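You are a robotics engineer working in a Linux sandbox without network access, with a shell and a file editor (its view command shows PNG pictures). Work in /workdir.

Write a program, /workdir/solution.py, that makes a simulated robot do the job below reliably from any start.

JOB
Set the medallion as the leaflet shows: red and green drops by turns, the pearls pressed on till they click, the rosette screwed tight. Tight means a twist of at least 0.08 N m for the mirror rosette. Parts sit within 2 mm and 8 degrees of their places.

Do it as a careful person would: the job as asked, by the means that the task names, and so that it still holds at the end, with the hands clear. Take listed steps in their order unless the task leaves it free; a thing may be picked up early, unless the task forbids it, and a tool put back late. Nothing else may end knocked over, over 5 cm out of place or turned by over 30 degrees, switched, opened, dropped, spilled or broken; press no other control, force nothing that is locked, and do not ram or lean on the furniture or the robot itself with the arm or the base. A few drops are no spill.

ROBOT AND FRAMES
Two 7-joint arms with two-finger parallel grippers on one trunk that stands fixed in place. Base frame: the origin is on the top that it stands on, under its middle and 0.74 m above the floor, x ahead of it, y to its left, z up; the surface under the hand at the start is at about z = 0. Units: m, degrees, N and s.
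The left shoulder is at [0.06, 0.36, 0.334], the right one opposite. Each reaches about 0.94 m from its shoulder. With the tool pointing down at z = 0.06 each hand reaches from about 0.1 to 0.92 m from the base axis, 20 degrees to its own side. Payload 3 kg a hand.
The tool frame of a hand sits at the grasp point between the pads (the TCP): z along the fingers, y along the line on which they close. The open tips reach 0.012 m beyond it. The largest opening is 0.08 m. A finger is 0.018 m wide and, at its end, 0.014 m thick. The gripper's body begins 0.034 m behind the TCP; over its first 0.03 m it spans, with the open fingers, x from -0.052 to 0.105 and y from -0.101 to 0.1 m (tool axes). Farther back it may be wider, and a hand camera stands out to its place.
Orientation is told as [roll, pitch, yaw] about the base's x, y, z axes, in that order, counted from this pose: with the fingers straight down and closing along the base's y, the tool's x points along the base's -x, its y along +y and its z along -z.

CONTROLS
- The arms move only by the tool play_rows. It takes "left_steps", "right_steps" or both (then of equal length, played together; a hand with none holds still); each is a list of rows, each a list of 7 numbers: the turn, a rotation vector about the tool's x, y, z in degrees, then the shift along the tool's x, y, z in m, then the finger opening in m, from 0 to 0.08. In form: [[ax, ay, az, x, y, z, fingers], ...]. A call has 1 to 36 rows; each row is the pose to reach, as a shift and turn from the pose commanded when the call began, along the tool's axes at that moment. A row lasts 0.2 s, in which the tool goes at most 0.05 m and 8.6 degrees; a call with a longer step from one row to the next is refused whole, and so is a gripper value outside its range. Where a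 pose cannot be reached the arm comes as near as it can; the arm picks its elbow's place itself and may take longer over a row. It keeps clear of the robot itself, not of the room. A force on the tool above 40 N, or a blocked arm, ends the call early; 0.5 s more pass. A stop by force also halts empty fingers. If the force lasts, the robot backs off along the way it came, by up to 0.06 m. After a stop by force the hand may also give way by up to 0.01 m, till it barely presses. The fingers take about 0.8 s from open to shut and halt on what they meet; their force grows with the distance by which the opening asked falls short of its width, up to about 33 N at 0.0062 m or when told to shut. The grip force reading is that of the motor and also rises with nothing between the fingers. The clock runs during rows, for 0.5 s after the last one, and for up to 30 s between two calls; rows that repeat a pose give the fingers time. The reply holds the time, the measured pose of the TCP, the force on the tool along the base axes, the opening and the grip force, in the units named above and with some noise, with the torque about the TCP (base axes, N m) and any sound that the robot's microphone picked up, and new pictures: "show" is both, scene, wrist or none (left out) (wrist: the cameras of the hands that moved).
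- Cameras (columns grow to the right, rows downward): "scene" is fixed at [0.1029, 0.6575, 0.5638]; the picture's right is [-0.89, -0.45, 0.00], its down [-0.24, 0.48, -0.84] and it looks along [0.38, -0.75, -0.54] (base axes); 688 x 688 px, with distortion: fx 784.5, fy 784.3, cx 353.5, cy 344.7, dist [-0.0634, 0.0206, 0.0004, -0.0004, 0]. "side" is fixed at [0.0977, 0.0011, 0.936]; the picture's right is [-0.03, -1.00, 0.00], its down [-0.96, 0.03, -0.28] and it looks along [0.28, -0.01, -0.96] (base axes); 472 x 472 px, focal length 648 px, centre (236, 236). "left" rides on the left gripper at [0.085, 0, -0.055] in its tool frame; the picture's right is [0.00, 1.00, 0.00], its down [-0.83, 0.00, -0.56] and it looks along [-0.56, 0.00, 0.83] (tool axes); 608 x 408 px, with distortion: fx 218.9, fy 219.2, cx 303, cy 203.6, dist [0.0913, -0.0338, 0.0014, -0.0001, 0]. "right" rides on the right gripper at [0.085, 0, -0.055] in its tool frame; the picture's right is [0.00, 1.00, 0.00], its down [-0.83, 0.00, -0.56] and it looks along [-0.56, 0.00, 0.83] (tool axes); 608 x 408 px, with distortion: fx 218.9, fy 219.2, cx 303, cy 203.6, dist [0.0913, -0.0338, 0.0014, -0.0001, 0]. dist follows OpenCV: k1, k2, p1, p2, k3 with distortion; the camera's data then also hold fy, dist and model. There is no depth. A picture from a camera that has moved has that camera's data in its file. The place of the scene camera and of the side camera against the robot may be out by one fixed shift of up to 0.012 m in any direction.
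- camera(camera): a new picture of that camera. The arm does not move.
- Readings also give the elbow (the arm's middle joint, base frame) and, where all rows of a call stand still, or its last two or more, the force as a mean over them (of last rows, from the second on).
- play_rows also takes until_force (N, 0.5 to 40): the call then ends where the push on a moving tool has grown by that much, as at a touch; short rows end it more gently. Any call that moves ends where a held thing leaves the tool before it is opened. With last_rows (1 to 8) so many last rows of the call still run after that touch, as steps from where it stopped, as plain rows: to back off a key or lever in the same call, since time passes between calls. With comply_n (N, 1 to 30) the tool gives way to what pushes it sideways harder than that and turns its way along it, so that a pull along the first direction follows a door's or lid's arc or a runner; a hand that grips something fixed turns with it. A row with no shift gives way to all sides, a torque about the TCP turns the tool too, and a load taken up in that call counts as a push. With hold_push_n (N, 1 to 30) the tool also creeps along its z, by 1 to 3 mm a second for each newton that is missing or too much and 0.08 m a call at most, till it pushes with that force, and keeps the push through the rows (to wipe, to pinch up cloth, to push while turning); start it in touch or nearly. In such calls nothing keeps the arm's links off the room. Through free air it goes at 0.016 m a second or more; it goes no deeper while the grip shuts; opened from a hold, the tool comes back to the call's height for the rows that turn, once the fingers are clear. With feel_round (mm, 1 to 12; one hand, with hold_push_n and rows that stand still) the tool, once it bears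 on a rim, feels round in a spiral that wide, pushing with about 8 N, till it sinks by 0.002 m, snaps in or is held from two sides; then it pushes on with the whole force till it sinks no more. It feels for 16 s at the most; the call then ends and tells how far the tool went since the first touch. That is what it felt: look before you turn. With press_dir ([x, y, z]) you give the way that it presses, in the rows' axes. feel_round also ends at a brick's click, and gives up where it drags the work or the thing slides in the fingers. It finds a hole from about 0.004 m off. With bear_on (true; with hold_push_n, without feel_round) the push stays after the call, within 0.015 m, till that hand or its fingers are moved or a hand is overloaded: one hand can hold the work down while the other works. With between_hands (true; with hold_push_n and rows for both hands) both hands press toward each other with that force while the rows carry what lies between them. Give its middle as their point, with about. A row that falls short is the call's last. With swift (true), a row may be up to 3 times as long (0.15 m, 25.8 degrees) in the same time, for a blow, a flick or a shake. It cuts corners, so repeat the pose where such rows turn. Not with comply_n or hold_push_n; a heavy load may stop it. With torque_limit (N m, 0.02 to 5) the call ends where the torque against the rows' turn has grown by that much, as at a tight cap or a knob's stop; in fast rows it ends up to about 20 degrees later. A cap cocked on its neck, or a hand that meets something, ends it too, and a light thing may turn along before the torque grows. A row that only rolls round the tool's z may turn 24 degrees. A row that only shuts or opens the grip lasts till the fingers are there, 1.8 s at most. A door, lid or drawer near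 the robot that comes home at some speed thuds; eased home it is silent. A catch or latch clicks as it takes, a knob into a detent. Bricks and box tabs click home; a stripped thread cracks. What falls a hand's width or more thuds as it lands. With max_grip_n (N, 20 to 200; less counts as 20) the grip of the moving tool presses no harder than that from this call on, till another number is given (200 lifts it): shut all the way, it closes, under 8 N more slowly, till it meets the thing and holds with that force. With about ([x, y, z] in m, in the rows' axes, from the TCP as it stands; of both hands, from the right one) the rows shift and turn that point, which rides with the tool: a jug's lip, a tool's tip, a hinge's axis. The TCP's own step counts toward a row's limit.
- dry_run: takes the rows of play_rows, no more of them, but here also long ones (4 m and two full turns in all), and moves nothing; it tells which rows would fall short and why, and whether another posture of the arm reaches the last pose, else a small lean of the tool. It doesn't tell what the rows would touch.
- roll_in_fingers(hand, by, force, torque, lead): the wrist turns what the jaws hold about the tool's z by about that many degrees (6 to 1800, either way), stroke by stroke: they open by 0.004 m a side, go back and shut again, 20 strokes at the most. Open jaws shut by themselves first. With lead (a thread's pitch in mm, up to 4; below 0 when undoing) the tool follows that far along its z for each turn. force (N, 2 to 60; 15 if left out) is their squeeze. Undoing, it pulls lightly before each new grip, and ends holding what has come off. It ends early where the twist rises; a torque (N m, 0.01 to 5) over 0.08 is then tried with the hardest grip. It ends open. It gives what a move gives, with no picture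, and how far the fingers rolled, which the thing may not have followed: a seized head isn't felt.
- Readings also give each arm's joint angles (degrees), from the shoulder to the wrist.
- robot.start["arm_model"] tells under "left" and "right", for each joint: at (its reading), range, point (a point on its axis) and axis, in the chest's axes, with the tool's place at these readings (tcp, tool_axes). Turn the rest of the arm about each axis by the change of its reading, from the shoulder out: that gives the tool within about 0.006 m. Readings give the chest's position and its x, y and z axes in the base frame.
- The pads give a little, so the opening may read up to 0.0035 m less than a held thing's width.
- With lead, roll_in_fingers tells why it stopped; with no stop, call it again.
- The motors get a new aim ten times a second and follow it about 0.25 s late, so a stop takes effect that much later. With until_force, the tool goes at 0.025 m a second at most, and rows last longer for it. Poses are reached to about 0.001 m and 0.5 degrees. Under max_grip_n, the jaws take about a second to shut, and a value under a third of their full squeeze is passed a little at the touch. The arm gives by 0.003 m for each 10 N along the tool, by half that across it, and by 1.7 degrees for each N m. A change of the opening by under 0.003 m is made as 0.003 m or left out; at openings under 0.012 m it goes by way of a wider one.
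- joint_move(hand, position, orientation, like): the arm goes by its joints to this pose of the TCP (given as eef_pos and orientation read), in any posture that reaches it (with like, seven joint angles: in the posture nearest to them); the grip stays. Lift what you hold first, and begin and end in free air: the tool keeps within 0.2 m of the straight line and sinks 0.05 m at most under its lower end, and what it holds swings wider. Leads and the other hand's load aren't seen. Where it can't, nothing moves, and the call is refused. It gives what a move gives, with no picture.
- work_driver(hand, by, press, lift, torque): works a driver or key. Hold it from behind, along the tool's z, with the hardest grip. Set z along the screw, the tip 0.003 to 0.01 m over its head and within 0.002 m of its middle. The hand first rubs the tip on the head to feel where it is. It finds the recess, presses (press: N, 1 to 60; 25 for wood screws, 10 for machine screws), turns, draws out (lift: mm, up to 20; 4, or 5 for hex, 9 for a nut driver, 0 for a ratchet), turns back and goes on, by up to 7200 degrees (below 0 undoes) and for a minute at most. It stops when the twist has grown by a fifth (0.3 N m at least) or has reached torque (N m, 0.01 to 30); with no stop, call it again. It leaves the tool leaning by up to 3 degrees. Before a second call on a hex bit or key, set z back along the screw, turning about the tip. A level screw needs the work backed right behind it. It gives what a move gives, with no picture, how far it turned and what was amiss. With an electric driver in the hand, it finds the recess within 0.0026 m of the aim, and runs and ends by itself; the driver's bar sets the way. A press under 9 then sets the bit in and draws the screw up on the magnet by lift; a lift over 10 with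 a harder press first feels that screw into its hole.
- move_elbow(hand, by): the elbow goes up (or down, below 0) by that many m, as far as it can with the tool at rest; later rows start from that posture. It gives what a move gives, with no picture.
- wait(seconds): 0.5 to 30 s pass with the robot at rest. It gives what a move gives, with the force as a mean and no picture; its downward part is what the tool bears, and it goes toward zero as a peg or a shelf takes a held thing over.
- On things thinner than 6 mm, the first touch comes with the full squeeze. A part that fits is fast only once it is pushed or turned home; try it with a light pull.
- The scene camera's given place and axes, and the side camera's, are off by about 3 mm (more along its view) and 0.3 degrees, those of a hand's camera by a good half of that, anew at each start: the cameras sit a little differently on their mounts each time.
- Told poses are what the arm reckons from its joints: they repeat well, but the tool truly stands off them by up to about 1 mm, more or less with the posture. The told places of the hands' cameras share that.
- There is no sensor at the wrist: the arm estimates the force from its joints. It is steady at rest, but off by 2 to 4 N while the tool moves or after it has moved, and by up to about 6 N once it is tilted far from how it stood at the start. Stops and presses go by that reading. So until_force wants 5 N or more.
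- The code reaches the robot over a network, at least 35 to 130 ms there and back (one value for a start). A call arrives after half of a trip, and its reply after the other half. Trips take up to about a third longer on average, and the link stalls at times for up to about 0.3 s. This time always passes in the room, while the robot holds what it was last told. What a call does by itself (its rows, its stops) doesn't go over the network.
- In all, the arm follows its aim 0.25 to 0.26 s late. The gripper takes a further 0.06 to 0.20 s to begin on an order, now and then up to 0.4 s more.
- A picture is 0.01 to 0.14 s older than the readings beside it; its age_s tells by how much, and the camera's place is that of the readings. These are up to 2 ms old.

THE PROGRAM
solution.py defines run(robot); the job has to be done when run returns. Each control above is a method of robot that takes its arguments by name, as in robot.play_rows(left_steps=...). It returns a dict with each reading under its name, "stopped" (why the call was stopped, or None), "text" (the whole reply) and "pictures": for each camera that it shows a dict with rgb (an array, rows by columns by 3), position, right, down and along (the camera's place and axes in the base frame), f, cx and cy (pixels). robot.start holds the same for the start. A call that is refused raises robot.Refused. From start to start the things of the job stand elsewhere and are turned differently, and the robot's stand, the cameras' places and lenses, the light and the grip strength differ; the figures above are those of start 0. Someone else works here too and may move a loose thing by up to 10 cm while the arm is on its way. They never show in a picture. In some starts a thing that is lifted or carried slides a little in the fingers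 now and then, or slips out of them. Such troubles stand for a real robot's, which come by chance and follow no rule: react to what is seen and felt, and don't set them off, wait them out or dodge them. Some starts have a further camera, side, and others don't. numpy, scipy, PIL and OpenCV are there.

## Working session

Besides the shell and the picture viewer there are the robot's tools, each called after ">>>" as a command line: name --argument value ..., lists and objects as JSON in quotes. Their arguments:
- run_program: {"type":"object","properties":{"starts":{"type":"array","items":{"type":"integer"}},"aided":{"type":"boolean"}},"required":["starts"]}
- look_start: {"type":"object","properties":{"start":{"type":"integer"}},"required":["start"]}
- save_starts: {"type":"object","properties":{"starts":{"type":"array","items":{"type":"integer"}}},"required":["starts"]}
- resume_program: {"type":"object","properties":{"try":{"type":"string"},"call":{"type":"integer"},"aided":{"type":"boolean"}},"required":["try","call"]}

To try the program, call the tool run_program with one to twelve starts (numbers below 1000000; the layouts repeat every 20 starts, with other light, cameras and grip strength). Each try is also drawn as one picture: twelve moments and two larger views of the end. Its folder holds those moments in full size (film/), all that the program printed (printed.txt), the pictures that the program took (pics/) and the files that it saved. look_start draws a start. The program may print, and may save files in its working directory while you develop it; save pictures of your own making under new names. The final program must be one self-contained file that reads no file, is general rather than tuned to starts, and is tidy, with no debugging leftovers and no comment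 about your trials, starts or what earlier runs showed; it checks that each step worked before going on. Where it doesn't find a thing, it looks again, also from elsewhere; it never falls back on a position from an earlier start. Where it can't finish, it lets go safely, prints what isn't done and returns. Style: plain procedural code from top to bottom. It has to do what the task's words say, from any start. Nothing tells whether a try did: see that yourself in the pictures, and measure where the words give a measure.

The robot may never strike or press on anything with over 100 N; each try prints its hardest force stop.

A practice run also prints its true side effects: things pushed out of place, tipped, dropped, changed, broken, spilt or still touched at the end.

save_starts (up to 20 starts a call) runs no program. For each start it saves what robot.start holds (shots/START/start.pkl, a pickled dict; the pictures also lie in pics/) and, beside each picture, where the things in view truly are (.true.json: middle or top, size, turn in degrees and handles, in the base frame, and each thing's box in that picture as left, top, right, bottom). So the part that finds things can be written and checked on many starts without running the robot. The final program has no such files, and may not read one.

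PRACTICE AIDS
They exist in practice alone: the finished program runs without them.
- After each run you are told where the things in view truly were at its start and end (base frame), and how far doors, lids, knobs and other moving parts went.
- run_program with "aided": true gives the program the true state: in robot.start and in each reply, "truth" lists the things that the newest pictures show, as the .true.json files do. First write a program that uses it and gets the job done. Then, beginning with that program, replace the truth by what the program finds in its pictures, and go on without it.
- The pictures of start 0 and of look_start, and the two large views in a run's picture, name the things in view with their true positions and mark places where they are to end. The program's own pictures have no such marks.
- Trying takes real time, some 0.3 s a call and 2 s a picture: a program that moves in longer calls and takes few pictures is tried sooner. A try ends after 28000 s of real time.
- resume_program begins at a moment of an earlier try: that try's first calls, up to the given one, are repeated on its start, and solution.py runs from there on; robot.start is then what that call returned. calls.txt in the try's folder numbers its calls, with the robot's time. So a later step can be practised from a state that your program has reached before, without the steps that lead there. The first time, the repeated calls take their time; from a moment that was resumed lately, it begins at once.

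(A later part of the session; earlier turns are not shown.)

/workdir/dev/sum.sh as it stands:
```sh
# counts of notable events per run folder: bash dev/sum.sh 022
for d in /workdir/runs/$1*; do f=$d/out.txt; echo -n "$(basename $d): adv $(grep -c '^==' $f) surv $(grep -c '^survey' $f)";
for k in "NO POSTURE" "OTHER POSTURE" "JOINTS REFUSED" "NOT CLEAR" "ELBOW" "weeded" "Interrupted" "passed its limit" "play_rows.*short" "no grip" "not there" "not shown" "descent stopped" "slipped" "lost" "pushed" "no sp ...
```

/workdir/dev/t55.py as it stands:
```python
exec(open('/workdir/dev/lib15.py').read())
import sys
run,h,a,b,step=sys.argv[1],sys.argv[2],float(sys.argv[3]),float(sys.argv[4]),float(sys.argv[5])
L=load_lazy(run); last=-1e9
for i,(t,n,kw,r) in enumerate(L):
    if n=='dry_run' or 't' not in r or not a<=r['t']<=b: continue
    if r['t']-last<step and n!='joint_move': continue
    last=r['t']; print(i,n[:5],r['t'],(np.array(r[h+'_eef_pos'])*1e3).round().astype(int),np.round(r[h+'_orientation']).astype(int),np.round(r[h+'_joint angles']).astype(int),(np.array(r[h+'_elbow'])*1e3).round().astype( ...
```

```bash
cd /workdir && sed -n '172,212p' runs/028_start145/out.txt | grep -v "in hand" | cut -c1-200 | sed -E 's/([0-9]\.[0-9]{3})[0-9]+/\1/g; s/ +/ /g'; python dev/t55.py 028_start145 left 789 850 0.1 | cut -c1-90 | head -36
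```

```text
== 789.7 left pearl [ 278.5 -300.5 6. ]
 JOINTS REFUSED 0 [ 207.7 -343.6 113.9] [ 74.8 49.7 0.5 74.6 14. 64. -126.9] [54.3, 11.4, 3.0, 142.3, -1.3, 26.4, -46.7]
 JOINTS REFUSED 0 [ 207.7 -343.6 153.9] [ 74.8 46.4 0.5 74.3 13.7 67.5 -126.1] [53.7, 5.7, 3.6, 142.2, -0.6, 32.2, -47.2]
 JOINTS REFUSED 0.07 [ 237.6 -280.3 153.9] [ 71.2 36.3 0.4 91.7 14. 61.2 -131.2] [48.4, 5.7, 0.5, 142.1, 0.2, 32.4, -56.4]
 >> 620 play_rows left hand out of reach, approached as far as the arm can: row 3 (row 3: the arm would meet the other arm; short by 0.009 m and 0.0 degrees)
 NOT CLEAR 0 0.1 -0.046 0.113
 >> 621 play_rows left hand out of reach, approached as far as the arm can: row 1 (row 1: the arm would meet the other arm; short by 0.024 m and 0.0 degrees)
 NOT CLEAR 0 0.14 -0.028 0.153
 NOT CLEAR 0.07 0.14 -0.027 0.153
 NOT CLEAR 0.14 0.18 -0.011 0.195
 NOT CLEAR 0 0.1 -0.092 0.114
 NOT CLEAR 0 0.14 -0.057 0.153
 NOT CLEAR 0.07 0.14 -0.062 0.154
 NOT CLEAR 0.14 0.18 -0.038 0.194
 NOT CLEAR 0 0.1 -0.039 0.120
 >> 636 play_rows left hand out of reach, approached as far as the arm can: row 1 (row 1: the arm would meet the other arm; short by 0.006 m and 0.0 degrees)
 NOT CLEAR 0 0.14 -0.007 0.160
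 NOT CLEAR 0.07 0.14 -0.027 0.160
 NOT CLEAR 0.14 0.18 -0.010 0.200
 NOT CLEAR 0 0.1 -0.015 0.120
 NOT CLEAR 0 0.14 0.019 0.160
 NOT CLEAR 0.07 0.14 0.014 0.161
 hole 6 1.757 -0.069 28.978 0.547 0.708
 seen pearl [ 277.4 -301.3 6. ] tilt 0.0 yaw -1.973e-11 0
 plan True 0.03 [ 277.4 -301.3 14. ] [ 0. 0. -105.] 0.025
 JOINTS REFUSED 0 [ 277.4 -301.3 112. ] [ 71.8 41. -0. 91.6 -0. 47.4 -33.2] [67.0, 35.9, 3.3, 102.4, 17.0, 33.5, 26.2]
 JOINTS REFUSED 0 [ 277.4 -301.3 152. ] [ 71.8 37.3 -0. 91.5 -0. 51.2 -33.2] [67.0, 31.9, 2.9, 102.2, 16.0, 37.6, 27.7]
 grip [-0.4 -0.4 -0.9] width 0.013 0.015
 frame 0.65 [ 0.8 0.5 -0.2] 0.625
 >> 666 play_rows stopped in row 6 (left hand): touch
 lowered [[-0.6, -0.9, 0.3], [-0.2, 0.3, -0.1], [0.3, 0.1, -0.1]] [-0. 0.3 -4.3] height 4.3 [0.5, -2.3, 0.7]
 pushed 1.8 [0.5, -1.7, 0.7]
 >> 673 play_rows stopped in row 5 (left hand): touch
 press [ 1.2 -1.1 0.9] [-5.2, 4.1, 31.7] 0
 >> 686 play_rows heard: snap
 frame 0.66 [369.5 -41.1 34.3] 0.517
 home? pearl 0 [-0.1 0.1 0.1] 0.82
 frame 0.64 [369.3 -41.2 34.3] 0.578
 home? red -90 [ 0.4 0.4 -0.3] 0.63
609 play_ 789.7 [316 -40  81] [   0    0 -105] [ 55  16   2 142  -2  22 -46] [154 221 614]
613 play_ 791.5 [315 -41 113] [   0    0 -105] [ 54  11   3 142  -1  26 -47] [140 241 628]
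614 play_ 792.4 [316 -40 152] [   0    0 -105] [ 54   6   4 142  -1  32 -47] [123 266 640]
615 play_ 793.5 [373   2 152] [   0    0 -105] [ 48   6   0 142   0  32 -56] [135 275 640]
616 play_ 795.3 [427  42 192] [   0    0 -105] [ 44   2  -3 139   0  39 -64] [130 299 647]
617 joint 798.5 [ 268 -217  194] [  0 -15 165] [  69   25   -2  104   14   61 -136] [138 1
618 play_ 802.2 [ 207 -343   72] [  0 -15 165] [  38   75   62   71  -49   71 -100] [264 1
619 play_ 803.4 [ 208 -344   63] [  0 -15 165] [  38   76   61   71  -49   71 -100] [263 1
620 play_ 805.4 [ 208 -343  106] [  0 -15 165] [ 32  87  83  71 -70  85 -94] [283 121 338]
621 play_ 806.2 [ 208 -343  106] [  0 -15 165] [ 32  87  83  71 -70  85 -94] [283 121 338]
622 play_ 807.4 [ 237 -281  153] [  0 -15 165] [ 19  79  83  88 -64  84 -92] [329 182 382]
623 play_ 808.6 [ 269 -217  195] [  0 -15 165] [  6  76  88  99 -62  86 -92] [357 246 407]
624 play_ 810.2 [ 238 -228   71] [  0 -15 165] [ 10  83  77 100 -69  76 -90] [356 224 356]
625 play_ 811.4 [ 239 -228   63] [  0 -15 165] [ 10  83  76 100 -70  75 -90] [357 224 353]
626 play_ 812.7 [ 239 -228  114] [  0 -15 165] [  9  80  81 101 -66  78 -90] [356 229 375]
627 play_ 813.5 [ 239 -228  153] [  0 -15 165] [  8  77  83 101 -63  80 -90] [355 233 395]
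628 play_ 814.5 [ 274 -167  155] [  0 -15 165] [ -3  77  85 110 -64  81 -91] [373 294 398]
629 play_ 815.8 [ 309 -106  195] [  0 -15 165] [-15  75  91 117 -61  85 -95] [376 359 417]
630 play_ 817.7 [ 288 -303   72] [  0 -15 165] [  25   84   75   74  -65   80 -101] [314 1
631 play_ 819.7 [ 289 -303   45] [  0 -15 165] [  26   84   71   74  -63   76 -102] [311 1
635 play_ 821.8 [ 289 -303  114] [  0 -15 165] [  24   78   74   76  -59   80 -101] [313 1
636 play_ 822.7 [ 289 -304  148] [  0 -15 165] [  24   76   76   76  -58   83 -101] [312 1
637 play_ 823.7 [ 306 -236  154] [  0 -15 165] [ 10  73  79  92 -58  80 -99] [349 228 409]
638 play_ 824.9 [ 325 -167  194] [  0 -15 165] [ -4  70  85 104 -56  82 -99] [363 297 437]
639 play_ 830.6 [ 373 -277   78] [-15   0 -30] [ 18  64  54  92 -49  45  55] [329 203 431]
640 play_ 833.0 [ 372 -277   41] [-15   0 -30] [ 20  67  51  90 -50  42  55] [330 194 412]
641 play_ 834.4 [ 372 -276  121] [-15   0 -30] [ 16  60  57  93 -47  47  55] [325 212 454]
642 play_ 835.4 [ 371 -277  160] [-15   0 -30] [ 14  57  60  94 -45  50  55] [322 220 471]
643 play_ 836.6 [ 371 -207  161] [-15   0 -30] [  2  52  64 108 -46  46  55] [327 278 503]
644 play_ 837.8 [ 372 -136  200] [-15   0 -30] [-15  45  74 121 -42  46  51] [310 346 543]
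645 joint 840.7 [ 335 -239  201] [-15   0 -30] [ 61  24   2 108  18  41  20] [155 180 590]
646 play_ 842.5 [ 314 -376   78] [-15   0 -30] [67 56  3 72 14 43 29] [175  74 442]
647 play_ 844.0 [ 314 -377   60] [-15   0 -30] [67 58  3 72 14 41 29] [177  71 432]
648 play_ 845.7 [ 283 -292   78] [-15   0 -30] [ 66  41   4 101  19  30  24] [162 112 520]
649 play_ 847.8 [ 282 -292   45] [-15   0 -30] [ 67  45   4 100  18  27  24] [166 100 500]
651 play_ 849.7 [ 281 -291  120] [-15   0 -30] [ 67  36   3 102  17  34  26] [154 126 542]
```

```bash
cd /workdir
tail -3 solution.py
```

```text
    except Exception: print(_tb.format_exc())
    finally:
        _dump(); _bi.print('\n'.join(l for l in _OUT if l.startswith(('END','Traceback')) or 'leant' in l or 'blocked' in l)[-600:])
```

>>> run_program --starts '[176,165,141,142,163,144]'

```text
start 176: the program ran to its end; ended at 1300 s after 858 calls; force stops 0; side effects: none; picture: runs/031_start176/film.png
truly, at the start (base frame, m): red drop stone middle [0.41, 0.11, 0.017], turned -21.0 degrees; green drop stone middle [0.246, -0.187, 0.017], turned 110.0 degrees; red drop stone middle [0.259, -0.036, 0.017], turned 102.0 degrees; green drop stone middle [0.458, 0.1, 0.017], turned 48.0 degrees; red drop stone middle [0.501, -0.131, 0.007], turned -58.0 degrees; green drop stone middle [0.368, -0.14, 0.017], turned 142.0 degrees; half drilled pearl middle [0.35, 0.155, 0.017], turned 90.0 degrees; half drilled pearl middle [0.358, 0.124, 0.017], turned -74.0 degrees; half drilled pearl middle [0.25, 0.155, 0.017], turned 60.0 degrees; half drilled pearl middle [0.378, -0.203, 0.017], turned 115.0 degrees; half drilled pearl middle [0.331, -0.288, 0.007], turned -53.0 degrees; half drilled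 pearl middle [0.246, -0.116, 0.017], turned -122.0 degrees; mirror rosette middle [0.442, -0.211, 0.022], turned -36.0 degrees; medallion leaflet middle [0.627, -0.016, 0.133], turned -91.0 degrees; reel holder middle [0.53, 0.34, 0.023], turned -90.0 degrees; medallion frame middle [0.37, -0.04, 0.026], turned -90.0 degrees
truly, at the end (base frame, m): red drop stone middle [0.365, -0.073, 0.041], turned -95.0 degrees; green drop stone middle [0.341, -0.056, 0.041], turned -153.0 degrees; red drop stone middle [0.393, -0.031, 0.041], turned 28.0 degrees; green drop stone middle [0.391, -0.059, 0.041], turned -32.0 degrees; red drop stone middle [0.343, -0.028, 0.041], turned 145.0 degrees; green drop stone middle [0.368, -0.015, 0.041], turned 87.0 degrees; half drilled pearl middle [0.338, -0.088, 0.043], turned 49.0 degrees; half drilled pearl middle [0.396, 0.001, 0.043], turned -111.0 degrees; half drilled pearl middle [0.314, -0.041, 0.043], turned 115.0 degrees; half drilled pearl middle [0.343, 0.004, 0.043], turned 165.0 degrees; half drilled pearl middle [0.42, -0.046, 0.043], turned -141.0 degrees; half drilled pearl middle [0.391, -0.091, 0.043], turned -70.0 degrees; mirror rosette middle [0.367, -0.043, 0.046], turned -7.0 degrees; pink kurti middle [0.375, -0.573, 0.032], its own corners (two of the hem, then the upper outer ends) [[0.37, -0.494, 0.001], [0.378, -0.566, 0.001], [0.276, -0.622, 0.001], [0.451, -0.518, 0.001]], the middle of its top edge [0.352, -0.657, 0.005], 20% lying open; pearl thread middle [0.408, 0.413, 0.005]; reel holder middle [0.53, 0.34, 0.023], turned -90.0 degrees
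END 1300.3 []

start 165: the program ran to its end; ended at 1184 s after 761 calls; force stops 1, the hardest at 40 N; side effects: none; picture: runs/031_start165/film.png
truly, at the start (base frame, m): red drop stone middle [0.395, 0.087, 0.017], turned -5.0 degrees; green drop stone middle [0.372, -0.322, 0.007], turned -71.0 degrees; red drop stone middle [0.219, 0.146, 0.007], turned 98.0 degrees; green drop stone middle [0.463, 0.087, 0.017], turned 50.0 degrees; red drop stone middle [0.392, -0.243, 0.017], turned 164.0 degrees; green drop stone middle [0.491, -0.162, 0.007], turned 91.0 degrees; half drilled pearl middle [0.398, 0.171, 0.017], turned -129.0 degrees; half drilled pearl middle [0.352, 0.09, 0.017], turned 90.0 degrees; half drilled pearl middle [0.271, 0.182, 0.017], turned 33.0 degrees; half drilled pearl middle [0.359, -0.145, 0.017], turned 42.0 degrees; half drilled pearl middle [0.278, -0.301, 0.007], turned 65.0 degrees; half drilled pearl middle [0.275, -0.127, 0.017], turned 62.0 degrees; mirror rosette middle [0.467, -0.227, 0.022], turned 60.0 degrees; medallion leaflet middle [0.615, -0.069, 0.133], turned -90.0 degrees; medallion frame middle [0.37, -0.04, 0.026], turned -90.0 degrees; blue setting board middle [0.355, -0.04, 0.009], turned -90.0 degrees
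truly, at the end (base frame, m): red drop stone middle [0.373, -0.071, 0.041], turned -91.0 degrees; green drop stone middle [0.397, -0.056, 0.041], turned -30.0 degrees; red drop stone middle [0.397, -0.027, 0.041], turned 30.0 degrees; green drop stone middle [0.373, -0.012, 0.041], turned 90.0 degrees; red drop stone middle [0.347, -0.026, 0.041], turned 149.0 degrees; green drop stone middle [0.348, -0.055, 0.041], turned -152.0 degrees; half drilled pearl middle [0.399, -0.087, 0.043], turned -105.0 degrees; half drilled pearl middle [0.4, 0.005, 0.043], turned 110.0 degrees; half drilled pearl middle [0.426, -0.042, 0.043], turned -83.0 degrees; half drilled pearl middle [0.347, 0.005, 0.043], turned 82.0 degrees; half drilled pearl middle [0.32, -0.041, 0.043], turned -12.0 degrees; half drilled pearl middle [0.346, -0.087, 0.043], turned 50.0 degrees; mirror rosette middle [0.373, -0.041, 0.046], turned 119.0 degrees; pink kurti middle [0.375, -0.573, 0.032], its own corners (two of the hem, then the upper outer ends) [[0.37, -0.494, 0.001], [0.378, -0.566, 0.001], [0.276, -0.622, 0.001], [0.451, -0.518, 0.001]], the middle of its top edge [0.352, -0.657, 0.005], 20% lying open; pearl thread middle [0.408, 0.413, 0.005]; reel holder middle [0.53, 0.34, 0.023], turned -90.0 degrees
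END 1184.2 []

start 141: the program ran to its end; ended at 1254 s after 832 calls; force stops 0; side effects: none; picture: runs/031_start141/film.png
truly, at the start (base frame, m): red drop stone middle [0.41, 0.202, 0.017], turned -20.0 degrees; green drop stone middle [0.323, -0.242, 0.011], turned -92.0 degrees; red drop stone middle [0.224, -0.02, 0.012], turned -177.0 degrees; green drop stone middle [0.463, -0.097, 0.017], turned 6.0 degrees; red drop stone middle [0.473, -0.044, 0.017], turned -23.0 degrees; green drop stone middle [0.499, 0.051, 0.007], turned 115.0 degrees; half drilled pearl middle [0.35, 0.205, 0.017], turned 90.0 degrees; half drilled pearl middle [0.363, 0.122, 0.017], turned -98.0 degrees; half drilled pearl middle [0.215, 0.219, 0.007], turned 50.0 degrees; half drilled pearl middle [0.338, -0.15, 0.017], turned -139.0 degrees; half drilled pearl middle [0.283, -0.24, 0.007], turned 17.0 degrees; half drilled pearl middle [0.241, -0.082, 0.017], turned 23.0 degrees; mirror rosette middle [0.47, -0.146, 0.022], turned 7.0 degrees; medallion leaflet middle [0.615, -0.015, 0.133], turned -92.0 degrees; medallion frame middle [0.37, 0.01, 0.026], turned -90.0 degrees; blue setting board middle [0.355, 0.01, 0.009], turned -90.0 degrees
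truly, at the end (base frame, m): red drop stone middle [0.369, -0.018, 0.041], turned -90.0 degrees; green drop stone middle [0.37, 0.04, 0.041], turned 90.0 degrees; red drop stone middle [0.394, 0.026, 0.041], turned 30.0 degrees; green drop stone middle [0.344, -0.003, 0.041], turned -149.0 degrees; red drop stone middle [0.344, 0.026, 0.041], turned 152.0 degrees; green drop stone middle [0.395, -0.003, 0.041], turned -29.0 degrees; half drilled pearl middle [0.396, -0.035, 0.043], turned 100.0 degrees; half drilled pearl middle [0.343, 0.057, 0.043], turned -74.0 degrees; half drilled pearl middle [0.316, 0.012, 0.043], turned 60.0 degrees; half drilled pearl middle [0.343, -0.034, 0.043], turned -153.0 degrees; half drilled pearl middle [0.396, 0.057, 0.043], turned -7.0 degrees; half drilled pearl middle [0.422, 0.011, 0.043], turned 139.0 degrees; mirror rosette middle [0.369, 0.011, 0.046], turned -49.0 degrees; pink kurti middle [0.375, -0.523, 0.032], its own corners (two of the hem, then the upper outer ends) [[0.37, -0.444, 0.001], [0.378, -0.516, 0.001], [0.276, -0.572, 0.001], [0.451, -0.468, 0.001]], the middle of its top edge [0.352, -0.607, 0.005], 20% lying open; pearl thread middle [0.408, 0.463, 0.005]; reel holder middle [0.53, 0.39, 0.023], turned -90.0 degrees
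END 1254.1 []

start 142: the program ran to its end; ended at 1208 s after 759 calls; force stops 0; side effects: none; picture: runs/031_start142/film.png
truly, at the start (base frame, m): red drop stone middle [0.483, 0.073, 0.012], turned 10.0 degrees; green drop stone middle [0.459, -0.323, 0.007], turned -127.0 degrees; red drop stone middle [0.288, -0.176, 0.017], turned 170.0 degrees; green drop stone middle [0.489, -0.041, 0.007], turned 100.0 degrees; red drop stone middle [0.412, -0.201, 0.017], turned -132.0 degrees; green drop stone middle [0.375, -0.157, 0.017], turned 150.0 degrees; half drilled pearl middle [0.36, 0.168, 0.017], turned 161.0 degrees; half drilled pearl middle [0.398, 0.067, 0.017], turned -65.0 degrees; half drilled pearl middle [0.293, 0.126, 0.017], turned -172.0 degrees; half drilled pearl middle [0.423, -0.141, 0.017], turned -81.0 degrees; half drilled pearl middle [0.324, -0.308, 0.007], turned 113.0 degrees; half drilled pearl middle [0.256, -0.107, 0.017], turned 14.0 degrees; mirror rosette middle [0.474, -0.126, 0.022], turned 90.0 degrees; medallion leaflet middle [0.621, -0.155, 0.133], turned -91.0 degrees; medallion frame middle [0.37, -0.04, 0.026], turned -90.0 degrees; blue setting board middle [0.355, -0.04, 0.009], turned -90.0 degrees
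truly, at the end (base frame, m): red drop stone middle [0.395, -0.027, 0.041], turned 30.0 degrees; green drop stone middle [0.395, -0.056, 0.041], turned -30.0 degrees; red drop stone middle [0.37, -0.071, 0.041], turned -90.0 degrees; green drop stone middle [0.345, -0.056, 0.041], turned -150.0 degrees; red drop stone middle [0.345, -0.027, 0.041], turned 150.0 degrees; green drop stone middle [0.37, -0.013, 0.041], turned 90.0 degrees; half drilled pearl middle [0.343, 0.005, 0.043], turned -149.0 degrees; half drilled pearl middle [0.396, 0.005, 0.043], turned -101.0 degrees; half drilled pearl middle [0.423, -0.041, 0.043], turned 76.0 degrees; half drilled pearl middle [0.343, -0.087, 0.043], turned -58.0 degrees; half drilled pearl middle [0.317, -0.041, 0.043], turned 41.0 degrees; half drilled pearl middle [0.396, -0.087, 0.043], turned 79.0 degrees; mirror rosette middle [0.37, -0.041, 0.046], turned 150.0 degrees; pink kurti middle [0.374, -0.573, 0.032], its own corners (two of the hem, then the upper outer ends) [[0.37, -0.494, 0.001], [0.378, -0.566, 0.001], [0.276, -0.622, 0.001], [0.451, -0.518, 0.001]], the middle of its top edge [0.351, -0.657, 0.005], 20% lying open; pearl thread middle [0.408, 0.413, 0.005]; reel holder middle [0.53, 0.34, 0.023], turned -90.0 degrees
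END 1207.7 []

start 163: the program ran to its end; ended at 1290 s after 879 calls; force stops 0; side effects: none; picture: runs/031_start163/film.png
truly, at the start (base frame, m): red drop stone middle [0.412, 0.119, 0.017], turned 155.0 degrees; green drop stone middle [0.304, 0.067, 0.017], turned 3.0 degrees; red drop stone middle [0.286, 0.116, 0.017], turned -167.0 degrees; green drop stone middle [0.488, 0.032, 0.007], turned 39.0 degrees; red drop stone middle [0.487, -0.183, 0.012], turned 162.0 degrees; green drop stone middle [0.482, -0.103, 0.012], turned -49.0 degrees; half drilled pearl middle [0.35, 0.155, 0.017], turned 90.0 degrees; half drilled pearl middle [0.352, 0.09, 0.017], turned 90.0 degrees; half drilled pearl middle [0.193, 0.197, 0.007], turned -114.0 degrees; half drilled pearl middle [0.339, -0.165, 0.017], turned 110.0 degrees; half drilled pearl middle [0.247, -0.29, 0.007], turned -42.0 degrees; half drilled pearl middle [0.219, -0.12, 0.007], turned -51.0 degrees; mirror rosette middle [0.402, -0.202, 0.022], turned 148.0 degrees; medallion frame middle [0.37, -0.04, 0.026], turned -90.0 degrees; blue setting board middle [0.355, -0.04, 0.009], turned -90.0 degrees; reel holder middle [0.53, 0.34, 0.023], turned -90.0 degrees
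truly, at the end (base frame, m): red drop stone middle [0.393, -0.023, 0.041], turned 29.0 degrees; green drop stone middle [0.368, -0.008, 0.041], turned 89.0 degrees; red drop stone middle [0.368, -0.066, 0.041], turned -91.0 degrees; green drop stone middle [0.343, -0.051, 0.041], turned -152.0 degrees; red drop stone middle [0.343, -0.022, 0.041], turned 150.0 degrees; green drop stone middle [0.393, -0.052, 0.041], turned -30.0 degrees; half drilled pearl middle [0.342, 0.009, 0.043], turned 104.0 degrees; half drilled pearl middle [0.395, 0.008, 0.043], turned 90.0 degrees; half drilled pearl middle [0.394, -0.083, 0.043], turned -172.0 degrees; half drilled pearl middle [0.341, -0.083, 0.043], turned 50.0 degrees; half drilled pearl middle [0.315, -0.036, 0.043], turned -116.0 degrees; half drilled pearl middle [0.421, -0.038, 0.043], turned -53.0 degrees; mirror rosette middle [0.368, -0.037, 0.046], turned 167.0 degrees; pink kurti middle [0.375, -0.573, 0.032], its own corners (two of the hem, then the upper outer ends) [[0.37, -0.494, 0.001], [0.378, -0.566, 0.001], [0.276, -0.622, 0.001], [0.451, -0.518, 0.001]], the middle of its top edge [0.352, -0.657, 0.005], 20% lying open; pearl thread middle [0.408, 0.413, 0.005]; reel holder middle [0.53, 0.34, 0.023], turned -90.0 degrees
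END 1290.0 []

start 144: the program did not end by itself; ended at 919 s after 678 calls; force stops 0; side effects: none; picture: runs/031_start144/film.png
truly, at the start (base frame, m): red drop stone middle [0.34, 0.145, 0.017], turned -150.0 degrees; green drop stone middle [0.241, -0.18, 0.017], turned -121.0 degrees; red drop stone middle [0.248, 0.09, 0.017], turned -3.0 degrees; green drop stone middle [0.493, 0.138, 0.007], turned 171.0 degrees; red drop stone middle [0.398, -0.149, 0.017], turned -160.0 degrees; green drop stone middle [0.381, -0.258, 0.017], turned -27.0 degrees; half drilled pearl middle [0.416, 0.114, 0.017], turned 150.0 degrees; half drilled pearl middle [0.352, 0.09, 0.017], turned 90.0 degrees; half drilled pearl middle [0.306, 0.212, 0.007], turned 95.0 degrees; half drilled pearl middle [0.388, -0.198, 0.017], turned 107.0 degrees; half drilled pearl middle [0.328, -0.292, 0.007], turned 164.0 degrees; half drilled pearl middle [0.225, -0.077, 0.007], turned -109.0 degrees; mirror rosette middle [0.486, -0.163, 0.015], turned 19.0 degrees; reel holder middle [0.53, 0.34, 0.023], turned -90.0 degrees; medallion frame middle [0.37, -0.04, 0.026], turned -90.0 degrees; medallion leaflet middle [0.627, -0.068, 0.133], turned -89.0 degrees
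truly, at the end (base frame, m): red drop stone middle [0.37, -0.069, 0.041], turned -90.0 degrees; green drop stone middle [0.395, -0.055, 0.041], turned -30.0 degrees; red drop stone middle [0.395, -0.026, 0.041], turned 29.0 degrees; green drop stone middle [0.346, -0.055, 0.041], turned -149.0 degrees; red drop stone middle [0.346, -0.026, 0.041], turned 151.0 degrees; green drop stone middle [0.371, -0.011, 0.041], turned 90.0 degrees; half drilled pearl middle [0.344, 0.006, 0.043], turned 171.0 degrees; half drilled pearl middle [0.397, 0.005, 0.043], turned 89.0 degrees; half drilled pearl middle [0.318, -0.04, 0.043], turned -174.0 degrees; half drilled pearl middle [0.344, -0.086, 0.043], turned 99.0 degrees; half drilled pearl middle [0.397, -0.086, 0.043], turned -169.0 degrees; half drilled pearl middle [0.424, -0.04, 0.043], turned -115.0 degrees; mirror rosette middle [0.486, -0.163, 0.014], turned 18.0 degrees; medallion leaflet middle [0.627, -0.068, 0.133], turned -89.0 degrees; medallion frame middle [0.371, -0.04, 0.026], turned -90.0 degrees; blue setting board middle [0.355, -0.04, 0.009], turned -90.0 degrees
```

```bash
cd /workdir; ls -la runs/031_start144 | head; cat runs/031_start144/printed.txt | tail -20 | cut -c1-300; tail -8 runs/031_start144/calls.txt; free -m; bash dev/sum.sh 031 2>&1 | cut -c1-200; dmesg 2>/dev/null | tail -3; cat /sys/fs/cgroup/memory.max /sys/fs/cgroup/memory.events /sys/fs/cgroup/memory.peak 2>/dev/null
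```

```text
total 1328
drwxr-xr-x  4 agent agent    4096 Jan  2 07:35 .
drwxr-xr-x 88 agent agent    4096 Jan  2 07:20 ..
-rw-r--r--  1 agent agent   14451 Jan  1  1970 calls.txt
drwxr-xr-x  2 agent agent    4096 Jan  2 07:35 film
-rw-r--r--  1 agent agent 1227448 Jan  1  1970 film.png
drwxr-xr-x  2 agent agent   12288 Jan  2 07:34 pics
-rw-r--r--  1 agent agent       0 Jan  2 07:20 printed.txt
-rw-r--r--  1 agent agent   87633 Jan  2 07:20 solution.py
666 907.7 s dry_run
667 908.6 s play_rows
668 911.2 s joint_move
669 912.4 s play_rows
670 914.0 s play_rows
671 915.9 s play_rows
672 917.5 s play_rows
673 919.2 s play_rows
               total        used        free      shared  buff/cache   available
Mem:            3984         355        3321          13         536        3629
Swap:              0           0           0
031_start141: adv 19 surv 1 | JOINTS REFUSED 5 | NOT CLEAR 8 | ELBOW 1 | weeded 4 | not there 1 | pushed 2
031_start142: adv 18 surv 2 | JOINTS REFUSED 3 | NOT CLEAR 3 | ELBOW 2 | not there 1
grep: /workdir/runs/031_start144/out.txt: No such file or directory
grep: /workdir/runs/031_start144/out.txt: No such file or directory
031_start144: adv  surv grep: /workdir/runs/031_start144/out.txt: No such file or directory
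dev/sum.sh: line 3: [: -gt: unary operator expected
grep: /workdir/runs/031_start144/out.txt: No such file or directory
dev/sum.sh: line 3: [: -gt: unary operator expected
grep: /workdir/runs/031_start144/out.txt: No such file or directory
dev/sum.sh: line 3: [: -gt: unary operator expected
grep: /workdir/runs/031_start144/out.txt: No such file or directory
dev/sum.sh: line 3: [: -gt: unary operator expected
grep: /workdir/runs/031_start144/out.txt: No such file or directory
dev/sum.sh: line 3: [: -gt: unary operator expected
grep: /workdir/runs/031_start144/out.txt: No such file or directory
dev/sum.sh: line 3: [: -gt: unary operator expected
grep: /workdir/runs/031_start144/out.txt: No such file or directory
dev/sum.sh: line 3: [: -gt: unary operator expected
grep: /workdir/runs/031_start144/out.txt: No such file or directory
dev/sum.sh: line 3: [: -gt: unary operator expected
grep: /workdir/runs/031_start144/out.txt: No such file or directory
dev/sum.sh: line 3: [: -gt: unary operator expected
grep: /workdir/runs/031_start144/out.txt: No such file or directory
dev/sum.sh: line 3: [: -gt: unary operator expected
grep: /workdir/runs/031_start144/out.txt: No such file or directory
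dev/sum.sh: line 3: [: -gt: unary operator expected
grep: /workdir/runs/031_start144/out.txt: No such file or directory
dev/sum.sh: line 3: [: -gt: unary operator expected
grep: /workdir/runs/031_start144/out.txt: No such file or directory
dev/sum.sh: line 3: [: -gt: unary operator expected
grep: /workdir/runs/031_start144/out.txt: No such file or directory
dev/sum.sh: line 3: [: -gt: unary operator expected
grep: /workdir/runs/031_start144/out.txt: No such file or directory
dev/sum.sh: line 3: [: -gt: unary operator expected
grep: /workdir/runs/031_start144/out.txt: No such file or directory
dev/sum.sh: line 3: [: -gt: unary operator expected
grep: /workdir/runs/031_start144/out.txt: No such file or directory
dev/sum.sh: line 3: [: -gt: unary operator expected
grep: /workdir/runs/031_start144/out.txt: No such file or directory
dev/sum.sh: line 3: [: -gt: unary operator expected
grep: /workdir/runs/031_start144/out.txt: No such file or directory
dev/sum.sh: line 3: [: -gt: unary operator expected
grep: /workdir/runs/031_start144/out.txt: No such file or directory
dev/sum.sh: line 3: [: -gt: unary operator expected
grep: /workdir/runs/031_start144/out.txt: No such file or directory
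dev/sum.sh: line 3: [: -gt: unary operator expected
grep: /workdir/runs/031_start144/out.txt: No such file or directory
dev/sum.sh: line 3: [: -gt: unary operator expected

031_start163: adv 19 surv 1 | JOINTS REFUSED 5 | NOT CLEAR 11 | ELBOW 2 | weeded 1 | play_rows.*short 1 | pushed 1
031_start165: adv 17 surv 2 | OTHER POSTURE 1 | JOINTS REFUSED 5 | NOT CLEAR 6 | ELBOW 2 | weeded 5 | passed its limit 1 | play_rows.*short 2 | not there 1 | pushed 1
031_start176: adv 20 surv 2 | OTHER POSTURE 1 | JOINTS REFUSED 3 | NOT CLEAR 8 | ELBOW 1 | not there 1 | not shown 1 | pushed 3
```

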